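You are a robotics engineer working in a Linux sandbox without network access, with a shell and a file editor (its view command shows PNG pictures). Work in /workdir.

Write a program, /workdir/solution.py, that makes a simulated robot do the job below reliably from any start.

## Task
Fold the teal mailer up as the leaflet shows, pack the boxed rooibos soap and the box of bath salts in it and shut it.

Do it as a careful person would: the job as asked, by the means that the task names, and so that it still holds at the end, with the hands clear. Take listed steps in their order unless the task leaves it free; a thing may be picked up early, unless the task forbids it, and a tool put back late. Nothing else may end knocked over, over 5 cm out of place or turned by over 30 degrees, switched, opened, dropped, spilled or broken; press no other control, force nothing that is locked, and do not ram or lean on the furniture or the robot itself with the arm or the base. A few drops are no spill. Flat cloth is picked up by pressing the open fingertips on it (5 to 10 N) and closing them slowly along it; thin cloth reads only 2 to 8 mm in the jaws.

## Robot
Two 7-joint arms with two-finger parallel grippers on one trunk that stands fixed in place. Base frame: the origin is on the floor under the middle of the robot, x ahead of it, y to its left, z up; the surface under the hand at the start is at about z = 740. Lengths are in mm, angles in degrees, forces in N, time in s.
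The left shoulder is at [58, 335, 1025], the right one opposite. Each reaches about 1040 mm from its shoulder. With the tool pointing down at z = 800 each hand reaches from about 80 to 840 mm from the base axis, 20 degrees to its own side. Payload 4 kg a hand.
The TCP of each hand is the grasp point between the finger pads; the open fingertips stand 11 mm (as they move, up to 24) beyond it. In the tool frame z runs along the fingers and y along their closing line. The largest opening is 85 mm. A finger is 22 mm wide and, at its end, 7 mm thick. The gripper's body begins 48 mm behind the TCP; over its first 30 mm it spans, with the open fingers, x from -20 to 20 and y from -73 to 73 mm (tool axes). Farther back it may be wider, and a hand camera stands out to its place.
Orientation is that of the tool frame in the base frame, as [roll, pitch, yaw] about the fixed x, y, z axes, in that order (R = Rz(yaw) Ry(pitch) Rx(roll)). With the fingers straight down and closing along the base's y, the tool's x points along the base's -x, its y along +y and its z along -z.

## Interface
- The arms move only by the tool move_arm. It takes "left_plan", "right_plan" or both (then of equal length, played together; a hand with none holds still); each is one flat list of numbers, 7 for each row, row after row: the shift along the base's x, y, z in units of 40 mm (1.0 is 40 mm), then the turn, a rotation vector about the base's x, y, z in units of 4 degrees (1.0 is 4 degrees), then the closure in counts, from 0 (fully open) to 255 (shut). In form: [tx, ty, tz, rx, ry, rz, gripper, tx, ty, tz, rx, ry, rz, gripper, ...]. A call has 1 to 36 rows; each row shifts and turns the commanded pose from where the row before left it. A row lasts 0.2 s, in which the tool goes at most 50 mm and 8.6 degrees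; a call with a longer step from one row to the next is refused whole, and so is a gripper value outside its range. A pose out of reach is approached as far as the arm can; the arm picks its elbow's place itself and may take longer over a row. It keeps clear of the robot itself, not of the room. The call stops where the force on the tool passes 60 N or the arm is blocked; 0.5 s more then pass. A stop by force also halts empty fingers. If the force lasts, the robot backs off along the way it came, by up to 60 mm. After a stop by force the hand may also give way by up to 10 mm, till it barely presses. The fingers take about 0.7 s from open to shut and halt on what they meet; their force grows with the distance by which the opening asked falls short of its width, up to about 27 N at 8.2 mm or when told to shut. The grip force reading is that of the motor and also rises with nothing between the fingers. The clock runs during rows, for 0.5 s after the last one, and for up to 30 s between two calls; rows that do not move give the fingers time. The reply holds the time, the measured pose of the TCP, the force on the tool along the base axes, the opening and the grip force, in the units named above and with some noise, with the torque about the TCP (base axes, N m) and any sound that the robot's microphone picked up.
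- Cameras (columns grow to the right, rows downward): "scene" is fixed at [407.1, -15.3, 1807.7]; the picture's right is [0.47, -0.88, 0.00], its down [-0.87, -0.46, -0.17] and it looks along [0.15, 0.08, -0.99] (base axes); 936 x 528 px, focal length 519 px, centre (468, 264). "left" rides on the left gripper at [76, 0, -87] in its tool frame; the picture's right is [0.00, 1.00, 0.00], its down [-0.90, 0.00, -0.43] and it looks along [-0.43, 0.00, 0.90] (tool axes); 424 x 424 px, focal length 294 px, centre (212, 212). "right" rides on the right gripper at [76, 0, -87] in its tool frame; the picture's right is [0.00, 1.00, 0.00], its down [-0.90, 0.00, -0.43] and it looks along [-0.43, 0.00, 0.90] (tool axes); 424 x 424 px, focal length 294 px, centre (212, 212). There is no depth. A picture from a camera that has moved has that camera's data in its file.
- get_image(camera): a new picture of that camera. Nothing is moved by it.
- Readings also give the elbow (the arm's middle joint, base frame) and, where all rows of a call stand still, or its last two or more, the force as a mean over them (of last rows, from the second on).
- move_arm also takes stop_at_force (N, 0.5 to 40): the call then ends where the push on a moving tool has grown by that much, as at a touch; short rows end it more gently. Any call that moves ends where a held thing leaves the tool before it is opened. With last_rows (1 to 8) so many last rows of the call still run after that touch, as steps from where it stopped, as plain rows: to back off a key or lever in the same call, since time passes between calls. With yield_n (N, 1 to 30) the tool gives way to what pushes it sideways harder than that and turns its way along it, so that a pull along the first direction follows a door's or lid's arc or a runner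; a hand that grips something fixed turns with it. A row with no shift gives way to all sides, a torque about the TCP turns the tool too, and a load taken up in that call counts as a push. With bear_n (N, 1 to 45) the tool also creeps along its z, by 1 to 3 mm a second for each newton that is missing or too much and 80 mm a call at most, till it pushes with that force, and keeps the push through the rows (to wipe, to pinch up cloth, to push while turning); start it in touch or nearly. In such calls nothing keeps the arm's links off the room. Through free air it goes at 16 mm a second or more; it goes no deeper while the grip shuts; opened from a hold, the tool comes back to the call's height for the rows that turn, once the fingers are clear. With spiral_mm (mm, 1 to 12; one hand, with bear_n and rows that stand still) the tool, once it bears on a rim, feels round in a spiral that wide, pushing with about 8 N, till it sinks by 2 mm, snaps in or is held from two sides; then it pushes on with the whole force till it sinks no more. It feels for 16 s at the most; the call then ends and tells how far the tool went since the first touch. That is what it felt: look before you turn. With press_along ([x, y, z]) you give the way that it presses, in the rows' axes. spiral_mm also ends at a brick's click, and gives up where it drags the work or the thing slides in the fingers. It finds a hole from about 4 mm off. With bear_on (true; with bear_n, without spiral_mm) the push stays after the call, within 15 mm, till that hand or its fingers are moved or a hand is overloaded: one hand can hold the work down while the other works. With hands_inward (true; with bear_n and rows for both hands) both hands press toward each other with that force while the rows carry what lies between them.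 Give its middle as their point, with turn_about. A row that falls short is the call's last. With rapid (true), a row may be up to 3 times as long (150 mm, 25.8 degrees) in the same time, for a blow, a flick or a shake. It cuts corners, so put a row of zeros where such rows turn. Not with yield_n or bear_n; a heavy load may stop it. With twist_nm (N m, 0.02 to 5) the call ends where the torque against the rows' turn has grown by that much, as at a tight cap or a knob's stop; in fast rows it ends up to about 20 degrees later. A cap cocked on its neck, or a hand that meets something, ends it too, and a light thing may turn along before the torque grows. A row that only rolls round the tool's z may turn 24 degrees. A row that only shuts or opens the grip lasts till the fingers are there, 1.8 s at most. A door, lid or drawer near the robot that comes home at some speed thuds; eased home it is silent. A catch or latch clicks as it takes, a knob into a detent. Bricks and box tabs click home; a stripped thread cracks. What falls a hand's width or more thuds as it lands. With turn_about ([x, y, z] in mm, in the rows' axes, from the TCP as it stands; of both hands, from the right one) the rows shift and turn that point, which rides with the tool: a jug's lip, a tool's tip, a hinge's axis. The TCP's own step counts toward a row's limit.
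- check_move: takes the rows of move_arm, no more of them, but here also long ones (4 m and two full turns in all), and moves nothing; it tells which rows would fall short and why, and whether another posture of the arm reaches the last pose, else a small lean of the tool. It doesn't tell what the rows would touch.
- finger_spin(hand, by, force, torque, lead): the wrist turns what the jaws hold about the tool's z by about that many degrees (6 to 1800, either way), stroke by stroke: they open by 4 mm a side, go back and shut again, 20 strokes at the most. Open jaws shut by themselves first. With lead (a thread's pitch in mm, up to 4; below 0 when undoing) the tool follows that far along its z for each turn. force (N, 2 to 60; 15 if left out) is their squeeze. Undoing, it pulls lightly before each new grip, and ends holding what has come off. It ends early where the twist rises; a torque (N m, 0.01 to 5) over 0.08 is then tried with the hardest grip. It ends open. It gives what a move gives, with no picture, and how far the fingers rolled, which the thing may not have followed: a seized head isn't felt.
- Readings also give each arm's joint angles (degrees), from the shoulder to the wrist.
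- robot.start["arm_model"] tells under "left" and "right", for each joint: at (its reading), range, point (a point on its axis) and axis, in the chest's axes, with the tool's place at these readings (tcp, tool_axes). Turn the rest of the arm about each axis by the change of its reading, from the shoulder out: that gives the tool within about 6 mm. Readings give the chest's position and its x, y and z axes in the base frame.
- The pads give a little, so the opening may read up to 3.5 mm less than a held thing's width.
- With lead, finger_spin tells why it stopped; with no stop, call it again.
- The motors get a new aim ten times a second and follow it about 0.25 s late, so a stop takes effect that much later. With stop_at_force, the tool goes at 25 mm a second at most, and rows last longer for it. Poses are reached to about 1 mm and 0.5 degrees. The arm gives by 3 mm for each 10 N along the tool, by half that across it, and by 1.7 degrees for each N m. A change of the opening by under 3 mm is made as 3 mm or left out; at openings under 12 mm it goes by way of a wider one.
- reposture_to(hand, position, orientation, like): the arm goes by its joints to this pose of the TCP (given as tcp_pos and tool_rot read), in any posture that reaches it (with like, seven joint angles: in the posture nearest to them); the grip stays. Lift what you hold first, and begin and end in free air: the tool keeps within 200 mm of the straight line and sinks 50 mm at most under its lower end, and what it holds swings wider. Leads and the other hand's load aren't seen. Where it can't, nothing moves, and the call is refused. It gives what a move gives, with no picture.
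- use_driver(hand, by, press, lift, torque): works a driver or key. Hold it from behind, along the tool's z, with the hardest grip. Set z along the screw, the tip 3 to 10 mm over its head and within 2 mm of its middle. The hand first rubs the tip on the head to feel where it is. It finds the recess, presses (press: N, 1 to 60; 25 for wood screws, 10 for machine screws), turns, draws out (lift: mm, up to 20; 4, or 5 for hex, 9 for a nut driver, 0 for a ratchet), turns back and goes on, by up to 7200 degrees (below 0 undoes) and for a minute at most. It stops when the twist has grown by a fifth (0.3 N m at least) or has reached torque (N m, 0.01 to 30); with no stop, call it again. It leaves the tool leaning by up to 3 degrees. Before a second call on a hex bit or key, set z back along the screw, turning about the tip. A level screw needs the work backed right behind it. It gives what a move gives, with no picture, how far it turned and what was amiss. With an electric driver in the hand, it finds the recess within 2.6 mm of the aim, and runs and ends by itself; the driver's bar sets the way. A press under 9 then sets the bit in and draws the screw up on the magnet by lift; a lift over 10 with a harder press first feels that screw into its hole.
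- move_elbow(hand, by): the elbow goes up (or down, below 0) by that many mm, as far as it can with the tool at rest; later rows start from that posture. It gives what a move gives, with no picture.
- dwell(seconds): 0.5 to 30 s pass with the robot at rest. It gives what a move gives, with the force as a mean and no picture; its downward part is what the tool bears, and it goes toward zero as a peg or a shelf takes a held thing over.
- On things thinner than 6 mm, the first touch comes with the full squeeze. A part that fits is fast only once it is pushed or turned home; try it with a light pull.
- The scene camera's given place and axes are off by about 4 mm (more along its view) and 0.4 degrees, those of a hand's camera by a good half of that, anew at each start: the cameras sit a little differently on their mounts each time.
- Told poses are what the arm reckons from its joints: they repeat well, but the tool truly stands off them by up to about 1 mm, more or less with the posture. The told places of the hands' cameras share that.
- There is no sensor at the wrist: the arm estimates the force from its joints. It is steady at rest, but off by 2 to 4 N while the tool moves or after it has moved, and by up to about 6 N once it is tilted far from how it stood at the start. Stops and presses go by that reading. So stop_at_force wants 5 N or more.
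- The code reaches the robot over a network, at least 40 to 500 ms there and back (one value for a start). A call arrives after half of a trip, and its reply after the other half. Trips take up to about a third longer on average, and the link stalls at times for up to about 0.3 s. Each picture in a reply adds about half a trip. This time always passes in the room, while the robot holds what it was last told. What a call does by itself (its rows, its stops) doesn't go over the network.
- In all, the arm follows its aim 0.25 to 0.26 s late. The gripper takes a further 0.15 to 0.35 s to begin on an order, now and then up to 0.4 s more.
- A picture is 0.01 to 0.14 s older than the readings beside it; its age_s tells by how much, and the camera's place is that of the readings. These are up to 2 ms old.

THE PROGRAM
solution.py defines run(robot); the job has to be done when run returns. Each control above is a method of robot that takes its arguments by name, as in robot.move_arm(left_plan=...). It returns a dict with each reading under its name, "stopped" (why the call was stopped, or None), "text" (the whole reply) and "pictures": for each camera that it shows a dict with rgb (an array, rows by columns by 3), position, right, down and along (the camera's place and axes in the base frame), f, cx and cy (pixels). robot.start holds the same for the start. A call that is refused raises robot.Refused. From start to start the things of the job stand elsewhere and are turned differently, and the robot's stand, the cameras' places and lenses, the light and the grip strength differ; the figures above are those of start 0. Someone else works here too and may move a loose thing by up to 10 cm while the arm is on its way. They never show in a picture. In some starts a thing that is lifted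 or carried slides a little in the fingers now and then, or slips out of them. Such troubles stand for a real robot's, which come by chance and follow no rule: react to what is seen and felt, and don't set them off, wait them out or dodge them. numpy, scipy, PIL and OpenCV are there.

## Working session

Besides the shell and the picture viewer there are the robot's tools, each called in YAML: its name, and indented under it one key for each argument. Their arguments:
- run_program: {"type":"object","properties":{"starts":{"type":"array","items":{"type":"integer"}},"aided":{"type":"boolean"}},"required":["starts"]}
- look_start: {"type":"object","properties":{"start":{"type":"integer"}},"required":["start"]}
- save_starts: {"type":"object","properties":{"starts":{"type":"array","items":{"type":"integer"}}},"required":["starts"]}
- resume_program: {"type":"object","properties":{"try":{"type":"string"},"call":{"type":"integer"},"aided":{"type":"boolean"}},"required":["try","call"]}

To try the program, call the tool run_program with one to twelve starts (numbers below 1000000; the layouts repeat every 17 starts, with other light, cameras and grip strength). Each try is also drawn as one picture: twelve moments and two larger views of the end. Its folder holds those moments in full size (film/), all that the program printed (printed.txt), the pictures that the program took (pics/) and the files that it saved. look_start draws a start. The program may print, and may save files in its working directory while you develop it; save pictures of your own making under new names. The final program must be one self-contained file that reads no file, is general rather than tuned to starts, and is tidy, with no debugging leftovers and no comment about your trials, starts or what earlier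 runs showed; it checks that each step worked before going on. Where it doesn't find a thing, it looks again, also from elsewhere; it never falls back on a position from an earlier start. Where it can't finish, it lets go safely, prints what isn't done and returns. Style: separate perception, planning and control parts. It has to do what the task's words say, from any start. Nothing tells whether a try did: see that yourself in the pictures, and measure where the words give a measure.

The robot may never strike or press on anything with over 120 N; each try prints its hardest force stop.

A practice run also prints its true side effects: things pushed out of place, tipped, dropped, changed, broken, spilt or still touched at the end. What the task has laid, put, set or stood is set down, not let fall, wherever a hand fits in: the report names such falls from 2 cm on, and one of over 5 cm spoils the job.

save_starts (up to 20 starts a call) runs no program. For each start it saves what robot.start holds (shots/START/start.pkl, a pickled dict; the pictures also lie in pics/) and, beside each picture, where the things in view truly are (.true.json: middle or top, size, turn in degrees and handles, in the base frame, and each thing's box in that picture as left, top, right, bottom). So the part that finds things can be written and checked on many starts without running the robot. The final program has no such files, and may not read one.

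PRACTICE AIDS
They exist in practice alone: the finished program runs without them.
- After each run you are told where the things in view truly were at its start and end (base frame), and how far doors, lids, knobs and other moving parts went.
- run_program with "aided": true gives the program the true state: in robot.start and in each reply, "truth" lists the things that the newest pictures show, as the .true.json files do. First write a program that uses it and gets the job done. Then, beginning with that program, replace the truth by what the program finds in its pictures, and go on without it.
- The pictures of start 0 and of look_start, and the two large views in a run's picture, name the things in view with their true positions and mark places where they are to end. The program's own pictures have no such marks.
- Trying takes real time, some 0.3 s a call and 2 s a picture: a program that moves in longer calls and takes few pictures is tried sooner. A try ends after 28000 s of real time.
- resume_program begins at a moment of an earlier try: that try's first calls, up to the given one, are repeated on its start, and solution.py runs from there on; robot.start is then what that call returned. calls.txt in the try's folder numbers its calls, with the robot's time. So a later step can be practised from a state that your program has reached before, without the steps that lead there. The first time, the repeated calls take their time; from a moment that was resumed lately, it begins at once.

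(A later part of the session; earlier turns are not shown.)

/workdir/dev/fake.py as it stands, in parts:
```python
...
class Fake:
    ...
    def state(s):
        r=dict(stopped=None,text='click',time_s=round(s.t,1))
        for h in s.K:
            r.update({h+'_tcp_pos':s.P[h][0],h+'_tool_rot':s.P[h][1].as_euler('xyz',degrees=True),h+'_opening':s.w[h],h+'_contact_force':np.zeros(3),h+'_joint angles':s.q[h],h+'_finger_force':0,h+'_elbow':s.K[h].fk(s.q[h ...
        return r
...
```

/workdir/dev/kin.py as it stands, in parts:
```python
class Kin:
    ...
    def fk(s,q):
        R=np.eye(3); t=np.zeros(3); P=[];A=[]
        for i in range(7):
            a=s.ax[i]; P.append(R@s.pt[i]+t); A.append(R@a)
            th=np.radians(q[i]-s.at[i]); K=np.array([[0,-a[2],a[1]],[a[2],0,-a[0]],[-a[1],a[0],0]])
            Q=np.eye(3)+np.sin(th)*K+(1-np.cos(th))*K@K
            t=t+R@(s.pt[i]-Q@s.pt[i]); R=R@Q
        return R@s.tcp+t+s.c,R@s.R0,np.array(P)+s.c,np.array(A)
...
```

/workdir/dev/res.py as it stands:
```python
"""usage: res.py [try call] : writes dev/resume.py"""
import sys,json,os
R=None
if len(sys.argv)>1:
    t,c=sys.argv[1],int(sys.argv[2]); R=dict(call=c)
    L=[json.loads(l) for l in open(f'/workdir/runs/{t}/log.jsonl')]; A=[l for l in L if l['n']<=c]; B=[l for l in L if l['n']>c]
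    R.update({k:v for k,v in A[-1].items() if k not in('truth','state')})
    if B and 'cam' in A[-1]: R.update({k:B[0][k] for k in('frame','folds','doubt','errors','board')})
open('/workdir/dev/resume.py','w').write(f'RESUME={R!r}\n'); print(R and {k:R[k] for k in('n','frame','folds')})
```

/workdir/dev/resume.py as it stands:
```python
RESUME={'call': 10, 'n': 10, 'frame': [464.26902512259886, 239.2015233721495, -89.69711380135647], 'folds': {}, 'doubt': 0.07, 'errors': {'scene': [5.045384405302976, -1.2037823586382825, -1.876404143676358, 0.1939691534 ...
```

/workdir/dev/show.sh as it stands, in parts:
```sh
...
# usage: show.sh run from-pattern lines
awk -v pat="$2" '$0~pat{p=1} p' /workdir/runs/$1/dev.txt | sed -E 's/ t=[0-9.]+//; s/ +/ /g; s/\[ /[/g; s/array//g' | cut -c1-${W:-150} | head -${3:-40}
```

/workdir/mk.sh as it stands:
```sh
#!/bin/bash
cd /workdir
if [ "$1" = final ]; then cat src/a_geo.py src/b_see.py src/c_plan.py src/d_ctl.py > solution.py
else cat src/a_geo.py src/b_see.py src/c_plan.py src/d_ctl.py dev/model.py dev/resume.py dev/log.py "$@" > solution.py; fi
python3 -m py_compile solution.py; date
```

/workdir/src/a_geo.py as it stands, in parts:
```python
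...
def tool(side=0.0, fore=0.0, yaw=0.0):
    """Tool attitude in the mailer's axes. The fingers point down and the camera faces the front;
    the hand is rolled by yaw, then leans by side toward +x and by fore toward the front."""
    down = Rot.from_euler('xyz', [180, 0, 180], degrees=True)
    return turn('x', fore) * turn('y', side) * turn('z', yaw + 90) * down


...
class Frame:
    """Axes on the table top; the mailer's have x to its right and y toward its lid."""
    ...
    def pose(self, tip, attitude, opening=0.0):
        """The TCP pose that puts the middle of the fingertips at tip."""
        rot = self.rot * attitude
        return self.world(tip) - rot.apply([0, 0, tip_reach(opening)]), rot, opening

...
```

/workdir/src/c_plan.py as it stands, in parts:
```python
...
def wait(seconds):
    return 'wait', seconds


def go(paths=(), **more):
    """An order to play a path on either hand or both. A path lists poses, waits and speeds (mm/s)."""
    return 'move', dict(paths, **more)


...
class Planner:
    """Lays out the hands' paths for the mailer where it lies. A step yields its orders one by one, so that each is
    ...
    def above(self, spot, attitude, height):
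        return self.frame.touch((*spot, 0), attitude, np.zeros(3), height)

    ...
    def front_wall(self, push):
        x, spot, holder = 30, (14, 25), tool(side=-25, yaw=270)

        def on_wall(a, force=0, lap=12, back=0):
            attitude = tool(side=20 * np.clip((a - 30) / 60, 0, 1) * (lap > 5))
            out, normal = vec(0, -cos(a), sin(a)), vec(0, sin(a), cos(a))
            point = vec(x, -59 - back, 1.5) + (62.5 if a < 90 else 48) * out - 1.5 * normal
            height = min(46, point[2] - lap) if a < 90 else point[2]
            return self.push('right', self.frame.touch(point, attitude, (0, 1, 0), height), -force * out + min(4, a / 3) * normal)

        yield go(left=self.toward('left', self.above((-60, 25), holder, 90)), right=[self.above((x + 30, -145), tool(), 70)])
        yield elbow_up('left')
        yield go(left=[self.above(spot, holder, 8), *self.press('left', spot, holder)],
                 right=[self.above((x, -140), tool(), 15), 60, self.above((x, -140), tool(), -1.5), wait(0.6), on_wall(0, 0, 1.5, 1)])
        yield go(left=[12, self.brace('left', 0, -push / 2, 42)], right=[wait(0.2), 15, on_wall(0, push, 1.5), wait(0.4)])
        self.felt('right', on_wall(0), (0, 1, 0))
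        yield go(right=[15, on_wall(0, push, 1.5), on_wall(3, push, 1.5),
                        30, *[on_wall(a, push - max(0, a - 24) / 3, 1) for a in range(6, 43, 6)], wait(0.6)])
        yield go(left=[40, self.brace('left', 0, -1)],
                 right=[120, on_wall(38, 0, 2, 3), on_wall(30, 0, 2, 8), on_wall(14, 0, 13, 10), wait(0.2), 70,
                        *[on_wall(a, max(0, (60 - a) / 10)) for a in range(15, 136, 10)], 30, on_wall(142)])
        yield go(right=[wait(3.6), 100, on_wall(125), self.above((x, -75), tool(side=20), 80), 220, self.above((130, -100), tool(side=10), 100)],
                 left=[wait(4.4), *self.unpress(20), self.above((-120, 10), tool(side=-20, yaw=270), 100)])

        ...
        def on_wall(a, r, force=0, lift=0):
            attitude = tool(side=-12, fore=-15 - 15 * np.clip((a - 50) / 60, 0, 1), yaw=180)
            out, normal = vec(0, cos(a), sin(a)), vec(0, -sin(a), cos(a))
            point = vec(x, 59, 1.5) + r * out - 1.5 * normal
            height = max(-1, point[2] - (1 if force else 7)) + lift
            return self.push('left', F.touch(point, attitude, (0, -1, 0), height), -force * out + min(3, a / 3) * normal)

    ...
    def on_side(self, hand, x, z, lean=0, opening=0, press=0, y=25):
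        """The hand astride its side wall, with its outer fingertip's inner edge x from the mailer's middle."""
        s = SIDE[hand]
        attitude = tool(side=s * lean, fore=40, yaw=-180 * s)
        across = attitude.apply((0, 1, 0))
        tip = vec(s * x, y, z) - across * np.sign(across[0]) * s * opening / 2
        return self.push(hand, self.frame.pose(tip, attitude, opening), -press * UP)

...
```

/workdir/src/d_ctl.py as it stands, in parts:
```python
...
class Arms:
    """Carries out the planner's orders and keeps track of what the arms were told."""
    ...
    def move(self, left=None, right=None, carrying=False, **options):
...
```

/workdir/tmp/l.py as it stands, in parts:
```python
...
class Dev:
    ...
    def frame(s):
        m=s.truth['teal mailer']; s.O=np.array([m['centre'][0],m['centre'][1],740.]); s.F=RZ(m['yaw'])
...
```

```bash
cd /workdir && python3 - <<'E'
import re
p='src/c_plan.py'; s=open(p).read()
s=s.replace("self.above((x, -140), tool(), -1.5), wait(0.6), on_wall(0, 0, 1.5, 1)])","self.above((x, -140), tool(), -3), wait(0.6), on_wall(0, 0, 3, 1)])")
s=s.replace("right=[wait(0.2), 15, on_wall(0, push, 1.5), wait(0.4)])","right=[wait(0.2), 15, on_wall(0, push, 3), wait(0.4)])")
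s=s.replace("yield go(right=[15, on_wall(0, push, 1.5), on_wall(3, push, 1.5),","yield go(right=[15, on_wall(0, push, 3), on_wall(3, push, 2),")
open(p,'w').write(s)
E
grep -n "on_wall(0, push" src/c_plan.py; python3 dev/res.py; ./mk.sh
```

```text
137:        yield go(left=[12, self.brace('left', 0, -push / 2, 42)], right=[wait(0.2), 15, on_wall(0, push, 3), wait(0.4)])
139:        yield go(right=[15, on_wall(0, push, 3), on_wall(3, push, 2),
None
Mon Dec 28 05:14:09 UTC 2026
```

run_program:
  starts: [0,5]
  aided: true

```text
start 0: the program ran to its end; ended at 299 s after 107 calls; force stops 0; side effects: none; picture: runs/060_start0/film.png
truly, at the start (base frame, mm): teal mailer middle [577.0, 259.0, 741.0], turned -113.0 degrees; boxed rooibos soap middle [573.0, -173.0, 757.0], turned -58.0 degrees; teal mailer inside top [581.0, 257.0, 743.0], turned -113.0 degrees; box of bath salts middle [652.0, -125.0, 757.0], turned -58.0 degrees; teal mailer front wall middle [494.0, 295.0, 741.0], turned to 0.0 degrees (shut 90.0, open 0.0); toiletries board middle [612.0, -149.0, 744.0], turned -58.0 degrees; teal mailer left front ear middle [544.0, 405.0, 741.0], turned to -0.0 degrees (shut 90.0, open 0.0); teal mailer right front ear middle [447.0, 183.0, 741.0], turned to -0.0 degrees (shut 90.0, open 0.0); teal mailer left outer wall middle [629.0, 378.0, 741.0], turned to -0.0 degrees (shut 90.0, open 0.0); teal mailer right outer wall middle [525.0, 139.0, 741.0], turned to -0.0 degrees (shut 90.0, open 0.0); teal mailer back wall middle [660.0, 222.0, 741.0], turned to -0.0 degrees (shut 90.0, open 0.0); teal mailer left wall top middle [643.0, 410.0, 741.0], turned to 0.0 degrees (shut 90.0, open 0.0); teal mailer right wall top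 middle [512.0, 107.0, 741.0], turned to 0.0 degrees (shut 90.0, open 0.0); teal mailer left back ear middle [707.0, 334.0, 741.0], turned to 0.0 degrees (shut 90.0, open 0.0); teal mailer right back ear middle [611.0, 112.0, 741.0], turned to 0.0 degrees (shut 90.0, open 0.0); teal mailer left inner wall middle [657.0, 441.0, 741.0], turned to 0.0 degrees (shut 90.0, open 0.0)
truly, at the end (base frame, mm): teal mailer middle [556.0, 128.0, 741.0], turned -90.0 degrees; boxed rooibos soap middle [573.0, -173.0, 757.0], turned -58.0 degrees; teal mailer inside top [560.0, 129.0, 743.0], turned -90.0 degrees; box of bath salts middle [652.0, -125.0, 757.0], turned -58.0 degrees; teal mailer right lid wing middle [623.0, 18.0, 862.0], turned to -1.4 degrees (shut 90.0, open 0.0); teal mailer right wall top middle [556.0, 33.0, 804.0], turned to 90.6 degrees (shut 90.0, open 0.0); teal mailer right outer wall middle [556.0, 30.0, 773.0], turned to 89.6 degrees (shut 90.0, open 0.0); teal mailer tuck flap middle [631.0, 129.0, 946.0], turned to 0.8 degrees (shut 90.0, open 0.0); teal mailer lid middle [622.0, 129.0, 862.0], turned to -5.3 degrees (shut 90.0, open 0.0); toiletries board middle [612.0, -149.0, 744.0], turned -58.0 degrees; teal mailer front wall middle [496.0, 128.0, 773.0], turned to 89.0 degrees (shut 90.0, open 0.0); teal mailer back wall middle [615.0, 129.0, 773.0], turned to 89.0 degrees (shut 90.0, open 0.0); teal mailer left lid wing middle [622.0, 239.0, 862.0], turned to -0.8 degrees (shut 90.0, open 0.0); teal mailer left wall top middle [555.0, 224.0, 804.0], turned to 92.7 degrees (shut 90.0, open 0.0); teal mailer left inner wall middle [556.0, 220.0, 773.0], turned to 86.6 degrees (shut 90.0, open 0.0); teal mailer left front ear middle [522.0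, 223.0, 772.0], turned to 89.5 degrees (shut 90.0, open 0.0)
truly, parts that move: teal mailer front wall turns from 90 (shut) to 0 (open) degrees: 0 at the start, 0 to 137.1 on the way, 89 at the end; teal mailer left front ear turns from 90 (shut) to 0 (open) degrees: -0 at the start, -3.7 to 145.3 on the way, 89.5 at the end; teal mailer right front ear turns from 90 (shut) to 0 (open) degrees: -0 at the start, -3.7 to 148.7 on the way, 89.5 at the end; teal mailer left outer wall turns from 90 (shut) to 0 (open) degrees: -0 at the start, -0.2 to 90.5 on the way, 89.6 at the end; teal mailer right outer wall turns from 90 (shut) to 0 (open) degrees: -0 at the start, -0.1 to 90.5 on the way, 89.6 at the end; teal mailer back wall turns from 90 (shut) to 0 (open) degrees: -0 at the start, -0 to 135.1 on the way, 89 at the end; teal mailer left wall top turns from 90 (shut) to 0 (open) degrees: 0 at the start, -1.5 to 93.7 on the way, 92.7 at the end; teal mailer right wall top turns from 90 (shut) to 0 (open) degrees: 0 at the start, -1.6 to 93.2 on the way, 90.6 at the end
Stopped: a hand cannot reach its place. Not done: pack the soap, pack the bath salts, fold the wings and the tuck flap, shut the lid.

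start 5: the program ran to its end; ended at 320 s after 120 calls; force stops 0; side effects: none; picture: runs/060_start5/film.png
truly, at the start (base frame, mm): teal mailer middle [560.0, 291.0, 741.0], turned -70.0 degrees; boxed rooibos soap middle [510.0, -98.0, 757.0], turned -107.0 degrees; teal mailer inside top [563.0, 292.0, 743.0], turned -70.0 degrees; box of bath salts middle [598.0, -125.0, 757.0], turned -107.0 degrees; teal mailer left outer wall middle [516.0, 413.0, 741.0], turned to -0.0 degrees (shut 90.0, open 0.0); teal mailer left wall top middle [504.0, 446.0, 741.0], turned to 0.0 degrees (shut 90.0, open 0.0); teal mailer left back ear middle [603.0, 435.0, 741.0], turned to 0.0 degrees (shut 90.0, open 0.0); teal mailer left inner wall middle [492.0, 478.0, 741.0], turned to 0.0 degrees (shut 90.0, open 0.0); toiletries board middle [554.0, -111.0, 744.0], turned -107.0 degrees; teal mailer left front ear middle [435.0, 375.0, 741.0], turned to -0.0 degrees (shut 90.0, open 0.0); teal mailer back wall middle [645.0, 321.0, 741.0], turned to -0.0 degrees (shut 90.0, open 0.0); teal mailer left lid wing middle [692.0, 455.0, 741.0], turned to 0.0 degrees (shut 90.0, open 0.0); teal mailer front wall middle [475.0, 260.0, 741.0], turned to 0.0 degrees (shut 90.0, open 0.0); teal mailer lid middle [729.0, 351.0, 741.0], turned to -0.0 degrees (shut 90.0, open 0.0); teal mailer right inner wall middle [627.0, 103.0, 741.0], turned to 0.0 degrees (shut 90.0, open 0.0); teal mailer right back ear middle [684.0, 207.0, 741.0], turned to 0.0 degrees (shut 90.0, open 0.0)
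truly, at the end (base frame, mm): teal mailer middle [556.0, 129.0, 741.0], turned -90.0 degrees; boxed rooibos soap middle [511.0, -97.0, 757.0], turned -101.0 degrees; teal mailer inside top [560.0, 129.0, 743.0], turned -90.0 degrees; box of bath salts middle [598.0, -125.0, 757.0], turned -107.0 degrees; teal mailer right lid wing middle [621.0, 19.0, 862.0], turned to 0.0 degrees (shut 90.0, open 0.0); teal mailer right wall top middle [556.0, 34.0, 805.0], turned to 88.9 degrees (shut 90.0, open 0.0); toiletries board middle [554.0, -111.0, 744.0], turned -107.0 degrees; teal mailer right front ear middle [523.0, 34.0, 772.0], turned to 89.5 degrees (shut 90.0, open 0.0); teal mailer right outer wall middle [556.0, 31.0, 773.0], turned to 89.6 degrees (shut 90.0, open 0.0); teal mailer right inner wall middle [556.0, 38.0, 774.0], turned to 90.5 degrees (shut 90.0, open 0.0); teal mailer right back ear middle [589.0, 34.0, 772.0], turned to 89.5 degrees (shut 90.0, open 0.0); teal mailer lid middle [620.0, 129.0, 862.0], turned to -4.7 degrees (shut 90.0, open 0.0); teal mailer tuck flap middle [628.0, 130.0, 947.0], turned to 0.8 degrees (shut 90.0, open 0.0); teal mailer front wall middle [496.0, 129.0, 773.0], turned to 89.0 degrees (shut 90.0, open 0.0); teal mailer back wall middle [615.0, 129.0, 773.0], turned to 89.5 degrees (shut 90.0, open 0.0); teal mailer left lid wing middle [620.0, 240.0, 862.0], turned to -0.9 degrees (shut 90.0, open 0.0)
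truly, parts that move: teal mailer left outer wall turns from 90 (shut) to 0 (open) degrees: -0 at the start, -0.3 to 90.5 on the way, 89.6 at the end; teal mailer left wall top turns from 90 (shut) to 0 (open) degrees: 0 at the start, -1.5 to 93.4 on the way, 92.4 at the end; teal mailer left back ear turns from 90 (shut) to 0 (open) degrees: 0 at the start, -1.4 to 150 on the way, 89.5 at the end; teal mailer left inner wall turns from 90 (shut) to 0 (open) degrees: 0 at the start, 0 to 123.3 on the way, 86.9 at the end; teal mailer left front ear turns from 90 (shut) to 0 (open) degrees: -0 at the start, -2.9 to 148 on the way, 89.5 at the end; teal mailer back wall turns from 90 (shut) to 0 (open) degrees: -0 at the start, -0 to 134.7 on the way, 89.5 at the end; teal mailer left lid wing turns from 90 (shut) to 0 (open) degrees: 0 at the start, -1 to 1.5 on the way, -0.9 at the end; teal mailer front wall turns from 90 (shut) to 0 (open) degrees: 0 at the start, 0 to 136.4 on the way, 89 at the end
Stopped: a hand cannot reach its place. Not done: pack the soap, pack the bath salts, fold the wings and the tuck flap, shut the lid.
```

```bash
cd /workdir; for r in 060_start0 060_start5; do echo == $r; tail -32 runs/$r/dev.txt | sed -E 's/ t=[0-9.]+//; s/ +/ /g; s/\[ /[/g; s/array//g' | cut -c1-220; done
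```

```text
== 060_start0
 #96 r [201.5 -19.6 128.7] e [1.4 0.4 -1.2] F [-0.7 -0.9 0.3] w 0.0 [-9 52 -62 84 -139 -64 104]
 reposture
 #97 l [-300.4 20.6 200. ] e [-28.8 48.2 -25.1] F [-0.4 -2.5 2.8] w 0.0 [-52 59 -42 60 -11 89 -68]
step look_down #97
 #98 r [201.2 -19.5 128.4] e [-73.8 -73.5 -58.9] F [1.6 -0.3 -0.2] w 0.0 [-6 91 -122 84 -88 -112 175]
 TXT 98 ['right hand out of reach, approached as far as the arm can: row 5 (row 5: joint 7 at its end (1 is at the shoulder); short by 0.0 mm and 18.0 degrees)']
 see #99 bw=89 fw=89 lbe=90 low=90 lwt=93 lid=-5 row=90 rwt=91 [('soap', ([301.9, 14.8, 17. ]), 32, 0), ('salts', ([254.5, 94.2, 17. ]), 32, 0)]
 search 0.29 0.1s
 find_carton soap None err None 0.1s
step look_down #99
 #100 r [203.5 -19.4 141.6] e [65.8 -46.4 -58.6] F [1.6 -0.3 -0.2] w 85.1 [-6 91 -122 84 -88 -112 175]
 TXT 100 ['right hand out of reach, approached as far as the arm can: row 1 (row 1: joint 7 at its end (1 is at the shoulder); short by 0.0 mm and 18.0 degrees)']
 see #101 bw=89 fw=89 lbe=90 low=90 lwt=93 lid=-5 row=90 rwt=91 [('soap', ([301.9, 14.8, 17. ]), 32, 0), ('salts', ([254.5, 94.2, 17. ]), 32, 0)]
 search 0.61 0.1s
 find_carton soap [568. -170.] err [-5.2 -2.7] -7.0 0.1s
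step over_carton #101
 #102 r [203.5 -19.4 141.6] e [-88. -26.7 26.4] F [1.6 -0.4 -0.3] w 85.1 [-6 91 -122 84 -88 -112 175]
 TXT 102 ['right hand out of reach, approached as far as the arm can: row 1 (row 1: joint 7 at its end (1 is at the shoulder); short by 0.0 mm and 14.0 degrees)']
 see #103 bw=89 fw=89 lbe=90 low=90 lwt=93 lid=-5 row=90 rwt=91 [('soap', ([301.9, 14.8, 17. ]), 32, 0), ('salts', ([254.5, 94.2, 17. ]), 32, 0)]
 search 0.61 0.1s
 find_carton soap [568. -170.] err [-5.2 -2.7] -7.0 0.1s
 fit_carton soap foot 8.0 err [0. -0.3] -0.8 share 1.00 0.0s
 fit_carton soap foot 0 err [3.1 -3.6] -1.3 share 0.96 0.0s
step feel_down #103
 #104 r [202.8 -19.4 137.7] e [-91.5 -30.9 104.4] F [1.6 -0.3 -0.3] w 74.4 [-6 91 -122 84 -88 -112 175]
 TXT 104 ['right hand out of reach, approached as far as the arm can: row 1 (row 1: joint 7 at its end (1 is at the shoulder); short by 22.0 mm and 8.0 degrees)']
 #105 l [-300.5 20.6 200.9] e [-0.2 0.1 0.1] F [-0.5 -2.5 3.3] w 16.1 [-52 59 -42 60 -11 89 -68]
 #105 r [204.2 -19.4 142.7] e [0.7 -0. 0.1] F [0.7 0.4 -0.5] w 85.1 [-6 90 -121 84 -89 -112 175]
 #106 l [-300.4 19.7 331.1] e [0.1 -0.9 0.2] F [-0.4 -1.6 0.9] w 16.1 [-49 53 -44 46 -15 104 -78]
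 #107 r [204. -21.6 218.4] e [-0. -2.1 -54.3] F [0.3 -1.2 -1. ] w 85.1 [-3 83 -127 77 -92 -118 175]
 TXT 107 ['right hand out of reach, approached as far as the arm can: row 2 (row 2: joint 6, 7 at its end (1 is at the shoulder); short by 11.0 mm and 0.0 degrees)']
Stopped: a hand cannot reach its place. Not done: pack the soap, pack the bath salts, fold the wings and the tuck flap, shut the lid.
== 060_start5
 #105 r [220.3 -48.6 115.3] e [0.7 0.1 0.2] F [-1. 0.1 0. ] w 85.2 [-5 88 -113 88 -91 -113 171]
 see #106 bw=90 fw=89 lbe=90 low=90 lwt=92 lid=-5 riw=90 rwt=89 [('soap', ([225.4, -48.4, 17. ]), -18, 0), ('salts', ([253.4, 39.3, 17. ]), -18, 0)]
 search 0.91 0.1s
 find_carton soap [508. -98.] err [0.6 -1.9] 2.0 0.1s
 fit_carton soap foot 8.0 err [0.6 -0.7] -0.8 share 1.00 0.0s
 fit_carton soap foot 0 err [1.5 -2.6] -0.7 share 0.55 0.0s
step feel_down #106
 #107 r [220.2 -47.5 32.6] e [0.2 -0.1 -0.3] F [-0.7 -1.4 0.7] w 73.9 [-8 88 -98 91 -92 -98 169]
 #108 r [220.3 -47.7 7.7] e [0.3 -0.3 11.6] F [0.6 -1.5 4.3] w 74.4 [-8 90 -96 92 -90 -96 169]
 TXT 108 ["stopped in row 12 (right hand): the force on the tool changed by as much as was asked; the commanded pose now lies on the row's line, as far along as the tool got"]
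step grasp #108
 #109 r [219.4 -47.5 15.6] e [-0.7 -0.1 0.2] F [0.5 -0.9 -0.9] w 52.1 [-8 88 -96 91 -92 -96 168]
step bring #109
 #110 r [218.5 -46.4 46.6] e [13.5 -16.4 -0.1] F [-0.4 -2.5 -0.4] w 52.1 [-6 90 -105 90 -90 -105 175]
 TXT 110 ['right hand out of reach, approached as far as the arm can: row 4 (row 4: joint 7 at its end (1 is at the shoulder); short by 2.0 mm and 8.0 degrees)']
 see #113 bw=90 fw=89 lwt=92 lid=-5 rbe=90 rfe=90 riw=90 row=90 rwt=89 [('soap', ([223.4, -47.4, 49. ]), -12, 0), ('salts', ([253.4, 39.3, 17. ]), -18, 0)]
 fit_mailer ['s', 'l', 'r'] was [1.1 -0.1] 0.6 now [1.5 5.1] 0.3 share 0.99 moved [0.5 5.2] -0.4 0.9s
step over_mailer #113
 #114 r [218.7 -46.5 46.5] e [247.2 -44.5 -38.2] F [-0.5 -2.4 -0.4] w 52.1 [-6 90 -105 90 -90 -105 175]
 TXT 114 ['right hand out of reach, approached as far as the arm can: row 1 (row 1: joint 7 at its end (1 is at the shoulder); short by 4.0 mm and 8.0 degrees)']
 see #115 bw=90 fw=89 lwt=92 lid=-5 rbe=90 rfe=90 riw=90 row=90 rwt=89 [('soap', ([224.4, -47.4, 49. ]), -12, 0), ('salts', ([253.4, 39.3, 17. ]), -18, 0)]
 fit_held [0.1 -1.3 0.1] share 1.00 true (([-0.2, 0.3, -0.5]), 0) 0.0s
step lower #115
 #116 r [218.6 -46.5 46.5] e [247.1 -44.5 30. ] F [-0.1 -2.3 -0.3] w 52.1 [-6 90 -105 90 -90 -105 175]
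 TXT 116 ['right hand out of reach, approached as far as the arm can: row 1 (row 1: joint 7 at its end (1 is at the shoulder); short by 20.0 mm and 8.0 degrees)']
 #117 r [218.8 -46.4 15.5] e [0.2 -0. 89. ] F [-0.2 -1.6 0.8] w 52.1 [-8 92 -101 91 -88 -101 175]
 TXT 117 ["stopped in row 1 (right hand): the force on the tool changed by as much as was asked; the commanded pose now lies on the row's line, as far along as the tool got"]
 #118 l [-300.2 20.1 200.7] e [-0.1 -0.1 -0.2] F [-2.6 -1. 0.2] w 16.1 [-52 59 -43 60 -10 89 -69]
 #118 r [218.8 -46.6 20.5] e [-0. -0.1 0.1] F [0.2 -0.8 -0.5] w 68.4 [-7 92 -101 91 -88 -101 175]
 #119 l [-299.7 20.2 330.8] e [0.5 0.1 0.1] F [-1.3 -1.4 0.8] w 16.1 [-50 53 -45 47 -14 104 -78]
 #120 r [219.3 -47.4 150.8] e [0.5 -0.9 0.3] F [1. -1.9 -0.7] w 68.4 [-3 86 -118 84 -92 -118 176]
Stopped: a hand cannot reach its place. Not done: pack the soap, pack the bath salts, fold the wings and the tuck flap, shut the lid.
```

```bash
cd /workdir && for r in 060_start0 060_start5 055_start1; do echo == $r; awk '/^step/{s=$2} /^   #/ && $3=="r"{ match($0,/\[[^[]*\]$/); print $1, s, substr($0,RSTART)}' runs/$r/dev.txt | sed -E 's/ +/ /g' | awk '{printf "%s; ", $0} END{print ""}' | fold -w 4000; done
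```

```text
== 060_start0
#1 hover [ 34 58 -12 46 10 77 24]; #5 drag [ 34 64 -11 54 11 64 23]; #6 drag [ 29 60 -16 63 17 59 44]; #7 drag [ 28 54 -18 56 15 72 47]; #11 front_wall [ 39 51 -37 79 33 61 98]; #13 front_wall [ 42 60 -34 73 36 57 97]; #14 front_wall [ 41 61 -36 71 34 60 100]; #15 front_wall [ 40 58 -36 68 33 64 102]; #16 front_wall [ 21 59 -43 79 35 40 111]; #17 front_wall [ 19 44 -45 94 32 48 106]; #23 raise_lid [ 28 40 -25 103 53 15 92]; #25 raise_lid [ 45 51 -11 93 56 9 80]; #26 raise_lid [49 51 -3 95 57 2 76]; #30 back_wall [49 51 -3 95 57 2 76]; #42 swap [ 17 37 -12 98 -26 36 -17]; #45 ear [ 2 65 -37 91 -49 19 4]; #46 ear [-14 64 -39 101 -46 21 12]; #47 ear [ -3 69 -50 104 -53 2 14]; #48 ear [-17 65 -45 111 -53 12 22]; #51 crease_side [ 59 55 47 92 -48 54 -86]; #52 crease_side [ 60 56 47 90 -47 56 -90]; #53 crease_side [ 68 61 55 72 -34 75 -108]; #54 crease_side [ 63 54 52 88 -40 62 -94]; #55 pinch_side [ 5 48 -18 110 -69 27 48]; #56 raise_side [ 63 56 36 72 -24 67 -28]; #57 raise_side [ 63 61 37 44 -21 91 -39]; #58 raise_side [ 59 41 33 81 -29 63 -21]; #63 roll_side [ 2 62 -45 123 -2 -44 8]; #64 roll_side [ 33 48 -24 114 -41 -36 12]; #65 roll_side [ 53 52 -12 95 -99 -43 53]; #67 press_side [ 53 54 -11 95 -97 -42 50]; #68 leave_side [ 53 52 -12 94 -99 -43 53]; #69 slide [ 52 52 -12 94 -99 -43 54]; #70 slide [ 47 40 -12 107 -98 -39 56]; #74 pinch_front [ 9 51 -47 81 -147 -56 101]; #75 pinch_front [ 23 43 -19 81 -174 -51 120]; #76 pinch_front [ 17 57 -40 82 -150 -40 31]; #77 leave_front [ 15 52 -44 79 -152 -48 31]; #78 hold_right [ 13 56 -46 72 -152 -53 37]; #79 hold_right [ 21 51 -26 72 -173 -50 50]; #80 hold_right [ 14 62 -39 76 -151 -41 38]; #82 crease_side [ 15 61 -39 76 -151 -41 37]; #84 crease_side [ 14 61 -40 77 -151 -40 37]; #96 clear_hands [ -9 52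 -62 84 -139 -64 104]; #98 look_down [ -6 91 -122 84 -88 -112 175]; #100 look_down [ -6 91 -122 84 -88 -112 175]; #102 over_carton [ -6 91 -122 84 -88 -112 175]; #104 feel_down [ -6 91 -122 84 -88 -112 175]; #105 feel_down [ -6 90 -121 84 -89 -112 175]; #107 feel_down [ -3 83 -127 77 -92 -118 175]; 
== 060_start5
#2 hover [ 37 57 -14 47 12 77 62]; #6 drag [ 37 64 -13 54 13 64 61]; #7 drag [44 53 -8 79 9 49 35]; #8 drag [ 43 42 -10 78 8 60 36]; #12 front_wall [ 47 54 -30 67 26 65 103]; #14 front_wall [ 50 64 -28 60 28 62 103]; #15 front_wall [ 49 65 -29 58 27 65 106]; #16 front_wall [ 48 62 -29 55 26 69 107]; #17 front_wall [ 30 60 -37 70 26 43 116]; #18 front_wall [ 28 45 -37 85 25 50 110]; #24 raise_lid [ 35 42 -22 95 42 18 100]; #26 raise_lid [ 48 55 -13 83 44 15 92]; #27 raise_lid [50 55 -9 86 46 9 89]; #31 back_wall [50 55 -9 86 46 9 88]; #43 swap [ 31 39 1 93 -35 40 -15]; #46 ear [ 15 63 -25 85 -63 26 8]; #47 ear [ 0 60 -28 98 -64 28 22]; #48 ear [ -3 82 -69 98 -91 -18 60]; #49 ear [ -20 85 -73 106 -100 -22 77]; #52 crease_side [ 15 60 -44 83 -134 -57 19]; #53 crease_side [ 17 61 -44 80 -134 -60 19]; #54 crease_side [ 31 63 -41 58 -136 -84 21]; #55 crease_side [ 18 57 -43 77 -136 -67 21]; #56 pinch_side [ -15 74 -70 105 -108 -27 100]; #57 raise_side [ 28 69 -58 59 -124 -85 103]; #58 raise_side [ 48 74 -54 19 -122 -108 118]; #59 raise_side [ 17 60 -67 69 -128 -77 103]; #64 roll_side [ 1 76 -64 116 -21 -47 38]; #65 roll_side [ 22 62 -53 104 -54 -53 42]; #66 roll_side [ 39 66 -47 84 -83 -70 59]; #68 press_side [ 39 67 -46 84 -82 -69 56]; #69 leave_side [ 39 66 -47 82 -84 -71 60]; #70 slide [ 39 66 -47 83 -84 -71 60]; #71 slide [ 24 52 -51 106 -84 -67 55]; #75 pinch_front [ 2 62 -70 80 -125 -68 88]; #76 pinch_front [ 18 45 -27 81 -167 -52 116]; #77 pinch_front [ 17 57 -40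 81 -152 -41 32]; #78 leave_front [ 16 52 -42 79 -155 -48 34]; #79 hold_right [ 14 55 -43 71 -154 -53 38]; #80 hold_right [ 21 50 -25 72 -174 -50 52]; #81 hold_right [ 15 61 -38 76 -153 -41 39]; #83 crease_side [ 15 61 -38 76 -153 -40 39]; #85 crease_side [ 15 61 -38 77 -153 -40 39]; #98 clear_hands [ -9 53 -63 84 -138 -65 104]; #100 clear_hands [ -9 53 -63 84 -138 -65 104]; #101 look_down [ -5 92 -125 84 -86 -115 176]; #103 look_down [ -5 92 -125 84 -86 -115 176]; #105 over_carton [ -5 88 -113 88 -91 -113 171]; #107 feel_down [ -8 88 -98 91 -92 -98 169]; #108 feel_down [ -8 90 -96 92 -90 -96 169]; #109 grasp [ -8 88 -96 91 -92 -96 168]; #110 bring [ -6 90 -105 90 -90 -105 175]; #114 over_mailer [ -6 90 -105 90 -90 -105 175]; #116 lower [ -6 90 -105 90 -90 -105 175]; #117 lower [ -8 92 -101 91 -88 -101 175]; #118 lower [ -7 92 -101 91 -88 -101 175]; #120 lower [ -3 86 -118 84 -92 -118 176]; 
== 055_start1
awk: fatal: cannot open file `runs/055_start1/dev.txt' for reading: No such file or directory
```

```bash
cd /workdir && cat > dev/joints.sh <<'E'
#!/bin/bash
# joints.sh run l|r
f=/workdir/runs/$1/dev.txt; [ -f $f ] || f=/workdir/runs/$1/printed.txt
awk -v H=$2 '/^step/{s=$2} /^   #/ && $3==H{ match($0,/\[[^[]*\]$/); t=(s==last)?"":s" "; last=s; print t substr($0,RSTART)}' $f | sed -E 's/ +/ /g; s/\[ /[/' | awk '{printf "%s ", $0} END{print ""}'
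E
chmod +x dev/joints.sh; dev/joints.sh 055_start1 r; echo; dev/joints.sh 055_start1 l; echo;  dev/joints.sh 060_start5 l; cat dev/fake.py | head -80
```

```text
hover [32 34 -14 94 10 53 -12] drag [35 45 -11 99 13 37 -15] [25 58 -25 71 26 56 36] [23 50 -27 66 22 69 40] front_wall [56 47 38 89 -69 57 -77] [48 44 24 89 -60 49 -81] [49 56 18 82 -67 40 -78] [50 56 17 84 -69 38 -77] [49 56 17 83 -68 40 -78] [53 41 31 91 -49 52 -89] raise_lid [25 60 -48 99 99 35 53] [25 61 -48 100 105 34 48] back_wall [25 61 -48 100 105 34 48] swap [-16 74 -91 103 72 63 -96] ear [-14 94 -85 96 85 36 -102] [-31 97 -86 106 80 41 -92] [-15 96 -85 109 104 38 -123] [-32 97 -84 115 90 38 -104] crease_side [-2 68 -68 96 69 68 -175] [16 65 -62 77 60 87 -172] [5 57 -56 92 54 67 -167] pinch_side [-26 81 -78 114 82 35 -84] raise_side [18 67 -66 78 62 83 -86] [33 67 -63 52 58 100 -78] [6 59 -77 85 58 77 -85] roll_side [-10 86 -74 128 157 57 -128] [9 75 -74 118 132 74 -131] [26 74 -68 99 111 89 -127] press_side [26 75 -67 99 112 88 -128] leave_side [27 74 -68 99 110 89 -127] slide [27 74 -68 99 110 89 -127] [16 66 -73 105 106 88 -121] pinch_front [0 75 -91 80 74 84 -101] [27 42 -12 81 0 51 -54] [39 49 1 82 -24 40 -110] leave_front [40 44 3 80 -23 47 -113] hold_right [36 48 3 72 -23 52 -110] [36 48 4 72 -23 52 -110] [34 54 1 77 -26 40 -105] crease_side [35 54 1 77 -25 40 -105] [34 54 1 78 -26 39 -105] clear_hands [16 37 -11 85 -3 55 -43] look_down [-24 56 -77 76 54 88 133] over_carton [-14 58 -58 72 48 75 68] feel_down [-14 63 -55 76 53 67 66] [-13 65 -53 77 54 64 65] grasp [-14 64 -54 77 53 65 65] bring [-3 64 -66 86 61 71 109] over_mailer [29 72 -65 40 58 85 117] lower [27 78 -64 44 60 78 114] back_out [29 71 -64 38 57 86 118] leave_mailer [-3 60 -69 81 56 76 112] look_down [-23 54 -75 75 52 87 134] over_carton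 [-24 48 -58 94 45 64 63] feel_down [-22 55 -54 97 52 56 60] [-20 57 -51 98 55 53 58] grasp [-21 56 -52 98 53 54 59] bring [-3 64 -66 85 60 71 109] over_mailer [27 70 -60 44 57 89 117] lower [26 75 -59 48 60 83 114] back_out [27 69 -60 43 56 90 117] leave_mailer [-2 59 -67 82 55 75 112] [-2 59 -67 81 55 76 113] pinch_front [69 61 76 83 -69 83 -10] [41 42 12 82 -21 53 -39] [49 50 20 83 -44 46 -96] leave_front [51 45 23 80 -40 53 -101] turn_to_tuck [-4 63 -3 78 -82 87 -43] pinch_tuck [5 63 -6 77 -89 78 -44] bend_tuck [5 66 -7 89 -99 80 69] [4 62 -8 87 -94 76 17] pass_tuck [-8 61 -3 88 -84 86 15] wing [4 66 -1 80 -87 79 -39] [6 67 -2 79 -88 76 -39] [-4 66 2 79 -81 86 -38] shut_lid [15 70 4 55 -61 73 8] [4 66 7 52 -57 86 9] 

hover [-19 45 -38 82 29 63 118] drag [-17 54 -32 86 35 50 114] [-14 36 -15 126 26 21 68] [-27 21 -28 121 15 41 79] front_wall [-21 27 -48 134 38 34 123] [0 37 -30 134 55 22 103] [-10 34 -42 128 43 33 115] [-37 50 -56 118 38 32 141] [-44 43 -64 124 33 34 141] raise_lid [-2 72 -39 44 42 65 129] [-3 70 -38 49 43 61 126] [-2 71 -37 44 41 65 129] [-14 39 -44 91 36 55 113] back_wall [24 69 52 63 -56 88 23] [24 70 52 61 -56 89 22] [26 65 52 67 -51 97 22] [27 66 52 72 -50 98 24] [-5 68 45 69 -68 98 40] ear [2 62 40 100 -74 90 52] [-10 66 44 90 -67 98 56] [2 60 42 113 -72 88 64] [-11 64 45 99 -64 96 64] swap [48 54 80 113 -68 84 -31] [8 29 10 112 -33 45 -64] [3 40 3 116 -42 31 -52] crease_side [4 40 4 116 -42 31 -53] [3 40 3 116 -43 31 -52] clamp_ears [23 33 25 112 -20 40 -76] [22 34 24 113 -22 37 -75] roll_side [23 32 25 112 -20 41 -76] slide [20 26 27 114 -17 44 -73] [8 35 27 93 -18 56 -65] crease_side [7 46 22 98 -25 41 -63] [31 45 36 96 -14 47 -84] [15 44 29 97 -19 44 -70] pinch_side [-40 55 -26 93 -21 52 37] raise_side [16 40 8 100 6 42 -15] [29 37 11 91 8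 58 -25] [2 30 1 96 -7 54 2] roll_side [-60 73 -61 119 -12 2 62] [-42 60 -57 130 -22 -29 50] [-13 54 -45 130 -48 -55 45] press_side [-12 56 -45 130 -46 -57 43] leave_side [-13 54 -46 129 -48 -55 45] clear_hands [-45 24 -19 100 -29 56 48] [-52 59 -42 60 -11 89 -68] leave_mailer [-52 58 -41 60 -12 89 -67] turn_to_tuck [-41 86 -46 43 -26 93 -68] wing [-42 79 -47 71 -29 73 -60] [-41 79 -48 73 -30 68 -60] [-46 81 -45 60 -26 85 -63] pinch_tuck [-49 83 -64 82 -23 59 -17] pass_tuck [-49 83 -64 82 -23 59 -16] shut_lid [-54 83 -62 74 -21 71 -19] [4 61 -73 44 56 102 43] [-3 49 -65 114 89 62 -19] [5 51 -59 124 106 67 -41] [-5 57 -67 106 74 62 -4] [-9 48 -77 99 62 73 7] 

unwind [-22 30 -53 87 25 75 146] hover [-26 42 -18 81 14 60 75] drag [-25 50 -16 87 17 45 73] [-22 49 -20 92 23 42 81] [-25 41 -25 85 18 58 86] front_wall [15 45 49 98 -57 76 -33] [-2 39 21 97 -42 63 -45] [3 46 15 104 -52 48 -40] [2 46 14 106 -54 45 -37] [3 46 14 104 -53 47 -40] [-4 37 24 97 -37 63 -44] raise_lid [-50 48 -62 97 37 61 134] [-29 34 -22 97 3 52 164] [1 72 -12 33 12 66 148] [0 70 -11 40 13 61 146] [1 72 -12 33 13 66 147] [-4 35 -14 87 12 50 141] back_wall [10 68 32 52 -38 85 17] [9 68 32 50 -39 87 17] [11 64 33 57 -36 94 17] [12 64 32 62 -34 94 18] [-20 70 25 49 -53 96 29] ear [-15 60 21 87 -60 82 42] [-26 66 24 74 -54 92 43] [-18 57 21 101 -58 77 52] [-27 63 25 84 -52 89 50] swap [27 41 53 106 -54 68 -38] [10 34 26 105 -40 56 -51] [6 43 20 109 -49 44 -40] crease_side [6 43 20 109 -49 43 -40] [6 43 20 109 -49 44 -39] clamp_ears [20 37 35 106 -29 46 -60] [19 39 34 107 -30 44 -59] roll_side [21 36 36 106 -28 47 -60] slide [17 32 38 107 -25 50 -57] [14 37 37 93 -25 58 -58] crease_side [14 48 30 97 -33 44 -57] [16 48 32 98 -33 43 -60] [36 48 45 96 -23 49 -77] [21 46 38 97 -28 47 -63] pinch_side [-32 53 -13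 94 -33 56 46] raise_side [23 41 19 100 -4 43 -6] [36 38 23 90 0 59 -18] [11 30 13 96 -14 55 8] roll_side [-59 73 -61 119 -31 2 79] [-44 65 -64 130 -32 -34 63] [-17 60 -55 129 -50 -63 52] press_side [-16 61 -53 128 -50 -63 51] [-16 62 -53 129 -49 -64 50] leave_side [-17 60 -55 130 -49 -64 51] clear_hands [-75 63 -98 99 -132 -64 160] [-52 59 -43 60 -10 89 -69] lower [-52 59 -43 60 -10 89 -69] [-50 53 -45 47 -14 104 -78] 
"""usage: fake.py start cx cy [yaw] : runs solution.py on a kinematic stand-in and reports reach and joint margins"""
import sys,pickle,json,numpy as np
from scipy.spatial.transform import Rotation as Rot
exec(open('/workdir/dev/kin.py').read())
class Fake:
    class Refused(Exception): pass
    def __init__(s,k):
        s.start=pickle.load(open(f'/workdir/shots/{k}/start.pkl','rb')); s.K={h:Kin(s.start,h) for h in('left','right')}
        s.q={h:np.array(s.start[h+'_joint angles']) for h in s.K}; s.t=0; s.w={h:85 for h in s.K}
        s.P={h:(np.array(s.start[h+'_tcp_pos']),Rot.from_euler('xyz',s.start[h+'_tool_rot'],degrees=True)) for h in s.K}
    def state(s):
        r=dict(stopped=None,text='click',time_s=round(s.t,1))
        for h in s.K:
            r.update({h+'_tcp_pos':s.P[h][0],h+'_tool_rot':s.P[h][1].as_euler('xyz',degrees=True),h+'_opening':s.w[h],h+'_contact_force':np.zeros(3),h+'_joint angles':s.q[h],h+'_finger_force':0,h+'_elbow':s.K[h].fk(s.q[h])[2][3]})
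        return r
    def move_arm(s,**k):
        import traceback
        n=0
        for h in s.K:
            if h+'_plan' not in k: continue
            rows=np.array(k[h+'_plan']).reshape(-1,7); n=len(rows); worst=0; marg=np.full(7,999.)
            for r in rows:
                assert np.linalg.norm(r[:3])*40<=50.01 and np.linalg.norm(r[3:6])*4<=24
                s.P[h]=(s.P[h][0]+r[:3]*40,Rot.from_rotvec(np.radians(r[3:6]*4))*s.P[h][1]); s.w[h]=(255-r[6])/3+(3 if r[6]==255 else 4 if round(r[6]) in(111,129) else 0)
                if np.abs(r[:6]).max()>0:
                    s.q[h],e,_=s.K[h].ik(*s.P[h],s.q[h],it=20,null=0.05); worst=max(worst,e)
                marg=np.minimum(marg,np.minimum(s.q[h]-s.K[h].lim[:,0],s.K[h].lim[:,1]-s.q[h]))
            import os
            if worst>1 or marg.min()<12 or STEP[0] in os.environ.get('V','').split():
                print(f'  !! {STEP[0]} {h} short {worst:.0f} margin J{marg.argmin()+1}={marg.min():.0f}',np.round(s.q[h]).astype(int))
        s.t+=n*0.2+0.8
        return s.state()
    def reposture_to(s,hand,position,orientation,like):
        s.P[hand]=(np.array(position),Rot.from_euler('xyz',orientation,degrees=True)); s.q[hand],e,_=s.K[hand].ik(*s.P[hand],like); return s.state()
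    def move_elbow(s,hand,by):
        K=s.K[hand]; q=s.q[hand]
        for i in range(150):
            x,Q,P,A=K.fk(q); J=np.vstack([np.cross(A,x-P).T/300,A.T]); n=np.linalg.svd(J)[2][-1]
            g=(K.fk(q+n)[2][3,2]-K.fk(q-n)[2][3,2])
            if abs(g)<0.1: break
            q=K.ik(*s.P[hand],q+2*n*np.sign(g),it=3)[0]
        s.q[hand]=q; return dict(s.state(),**{hand+'_elbow':np.round(K.fk(q)[2][3])})
    def dwell(s,seconds): s.t+=seconds; return s.state()
    def get_image(s,camera): return dict(pictures={camera:s.start['pictures'][camera]})
STEP=['']
def trial(k,tweak=None):
    g={}; exec(''.join(open(f'/workdir/src/{n}.py').read() for n in('a_geo','b_see','c_plan','d_ctl')),g); R=Fake(k); T={}
    for c in('scene','left','right'):
        for t in json.load(open(f'/workdir/shots/{k}/pics/000_{c}.true.json'))['things']: T[t['name']]=t
    N={'soap':'boxed rooibos soap','salts':'box of bath salts'}; J=[]
    init=g['Job'].__init__
    def i(s,r): init(s,r); J.append(s)
    g['Job'].__init__=i
    play=g['Arms'].play
    def p(s,step): STEP[0]=getattr(step,'__name__','-'); return play(s,step)
    g['Arms'].play=p
    fb=g['find_blank']; g['find_blank']=lambda v:fb(v) if J[0].plan.frame is g['SQUARE'] else J[0].plan.frame
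    g['Eyes'].look=lambda s,state,cams:[type('V',(),dict(camera=c,error=np.zeros(6),correct=lambda *a:0))() for c in cams]
    g['fit_mailer']=lambda v,f,*a:(f,1); g['fold_seen']=lambda *a:None
    g['find_carton']=lambda v,n,a:g['Frame'](*T[N[n]]['centre'][:2],T[N[n]]['yaw']); g['fit_carton']=lambda v,n,f,foot:(f,1); g['fit_held']=lambda *a:(np.zeros(3),1)
    if tweak: tweak(g,T)
    g['run'](R); print(k,'time',round(R.t))
if __name__=='__main__':
    for k in sys.argv[1:]: trial(int(k))
```

```bash
cd /workdir && cat dev/kin.py; cat > tmp/t20.py <<'E'
import sys; sys.argv=['x']
exec(open('/workdir/dev/fake.py').read())
g={}; exec(''.join(open(f'/workdir/src/{n}.py').read() for n in('a_geo','b_see','c_plan','d_ctl')),g); globals().update(g)
def sim(hand,q,path,k=5):
    R=Fake(k); K=R.K[hand]; x,Q,P,A=K.fk(np.array(q,float)); R.q[hand]=np.array(q,float); R.P[hand]=(x,Q if isinstance(Q,Rot) else Rot.from_matrix(Q))
    A=Arms(R); A.aim[hand]=(*R.P[hand],0); Pn=Planner(A); Pn.frame=Frame(556,130,-90); A.state=R.state()
    for p in path(Pn):
        A.move(**{hand:[p]}); print(np.round(R.q[hand]).astype(int),end=' ')
    print()
for q in ([-17,60,-55,130,-49,-64,51],[-13,54,-46,129,-48,-55,45]):
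  for end,att in (((-280,-20,220),dict(side=-25,fore=20)),((-300,0,200),dict(side=0,fore=25)),((-300,0,200),dict(side=-10,fore=10)),((-300,-20,200),dict(side=0,fore=0)),((-300,20,160),dict(side=0,fore=40)),((-280,0,180),dict(side=10,fore=20))):
    print(end,att,end=' '); sim('left',q,lambda P:[P.on_side('left',107,90,0,25,y=-15),P.frame.pose(end,tool(**att,yaw=180))])
E
python3 tmp/t20.py
```

```text
class Kin:
    def __init__(s,start,hand):
        m=start['arm_model'][hand]
        s.at=np.array(m['at']); s.lim=np.array(m['range']); s.pt=np.array(m['point']); s.ax=np.array(m['axis']); s.ax/=np.linalg.norm(s.ax,axis=1)[:,None]
        s.tcp=np.array(m['tcp']); s.R0=Rot.from_matrix(np.array(m['tool_axes']).T).as_matrix(); s.c=np.array(start['chest position'])
    def fk(s,q):
        R=np.eye(3); t=np.zeros(3); P=[];A=[]
        for i in range(7):
            a=s.ax[i]; P.append(R@s.pt[i]+t); A.append(R@a)
            th=np.radians(q[i]-s.at[i]); K=np.array([[0,-a[2],a[1]],[a[2],0,-a[0]],[-a[1],a[0],0]])
            Q=np.eye(3)+np.sin(th)*K+(1-np.cos(th))*K@K
            t=t+R@(s.pt[i]-Q@s.pt[i]); R=R@Q
        return R@s.tcp+t+s.c,R@s.R0,np.array(P)+s.c,np.array(A)
    def ik(s,p,R,q0,it=60,null=0.0):
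        q=np.array(q0,float); R=R.as_matrix(); mid=s.lim.mean(1); half=(s.lim[:,1]-s.lim[:,0])/2
        for k in range(it):
            x,Q,P,A=s.fk(q); e=np.r_[(p-x)/300,Rot.from_matrix(R@Q.T).as_rotvec()]
            J=np.vstack([np.cross(A,x-P).T/300,A.T])
            Ji=J.T@np.linalg.inv(J@J.T+1e-4*np.eye(6)); dq=Ji@e
            if null and k<it-8:
                u=(q-mid)/half; dq+=(np.eye(7)-Ji@J)@(-null*np.sign(u)*np.abs(u)**7-null*np.radians(q-np.array([-20,35,-48,85,25,70,0]))*[.3,1,1,0,.3,0,0])
            m=np.abs(dq).max()
            if m>0.3: dq*=0.3/m
            q=np.clip(q+np.degrees(dq),s.lim[:,0],s.lim[:,1])
            if m<1e-4: break
        x,Q,P,A=s.fk(q)
        return q,np.linalg.norm(p-x)+300*Rot.from_matrix(R@Q.T).magnitude(),P[3]
(-280, -20, 220) {'side': -25, 'fore': 20}   !!  left short 0 margin J4=10 [-15  43 -52 135 -58 -51  48]
[-15  43 -52 135 -58 -51  48]   !!  left short 0 margin J4=12 [-53  27 -33  98 -21  54  41]
[-53  27 -33  98 -21  54  41] 
(-300, 0, 200) {'side': 0, 'fore': 25}   !!  left short 0 margin J4=10 [-15  43 -52 135 -58 -51  48]
[-15  43 -52 135 -58 -51  48]   !!  left short 0 margin J4=12 [ -66   40  -80  109 -121  -48  142]
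[ -66   40  -80  109 -121  -48  142] 
(-300, 0, 200) {'side': -10, 'fore': 10}   !!  left short 0 margin J4=10 [-15  43 -52 135 -58 -51  48]
[-15  43 -52 135 -58 -51  48] [ -60   55  -86   89 -130  -74  155] 
(-300, -20, 200) {'side': 0, 'fore': 0}   !!  left short 0 margin J4=10 [-15  43 -52 135 -58 -51  48]
[-15  43 -52 135 -58 -51  48] [ -49   51  -78   84 -130  -85  152] 
(-300, 20, 160) {'side': 0, 'fore': 40}   !!  left short 0 margin J4=10 [-15  43 -52 135 -58 -51  48]
[-15  43 -52 135 -58 -51  48]   !!  left short 0 margin J4=10 [-47  25 -37 126 -32  -6  51]
[-47  25 -37 126 -32  -6  51] 
(-280, 0, 180) {'side': 10, 'fore': 20}   !!  left short 0 margin J4=10 [-15  43 -52 135 -58 -51  48]
[-15  43 -52 135 -58 -51  48] [ -48   35  -67  108 -119  -54  131] 
(-280, -20, 220) {'side': -25, 'fore': 20}   !!  left short 0 margin J4=10 [-12  40 -46 135 -56 -47  45]
[-12  40 -46 135 -56 -47  45]   !!  left short 0 margin J4=12 [-55  28 -35  98 -19  53  39]
[-55  28 -35  98 -19  53  39] 
(-300, 0, 200) {'side': 0, 'fore': 25}   !!  left short 0 margin J4=10 [-12  40 -46 135 -56 -47  45]
[-12  40 -46 135 -56 -47  45]   !!  left short 0 margin J4=12 [ -66   40  -79  109 -122  -47  143]
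[ -66   40  -79  109 -122  -47  143] 
(-300, 0, 200) {'side': -10, 'fore': 10}   !!  left short 0 margin J4=10 [-12  40 -46 135 -56 -47  45]
[-12  40 -46 135 -56 -47  45] [ -60   55  -86   89 -130  -74  155] 
(-300, -20, 200) {'side': 0, 'fore': 0}   !!  left short 0 margin J4=10 [-12  40 -46 135 -56 -47  45]
[-12  40 -46 135 -56 -47  45] [ -49   51  -78   84 -131  -85  152] 
(-300, 20, 160) {'side': 0, 'fore': 40}   !!  left short 0 margin J4=10 [-12  40 -46 135 -56 -47  45]
[-12  40 -46 135 -56 -47  45]   !!  left short 0 margin J4=10 [-46  25 -36 126 -28  -6  47]
[-46  25 -36 126 -28  -6  47] 
(-280, 0, 180) {'side': 10, 'fore': 20}   !!  left short 0 margin J4=10 [-12  40 -46 135 -56 -47  45]
[-12  40 -46 135 -56 -47  45] [ -47   34  -65  108 -120  -53  132] 
```

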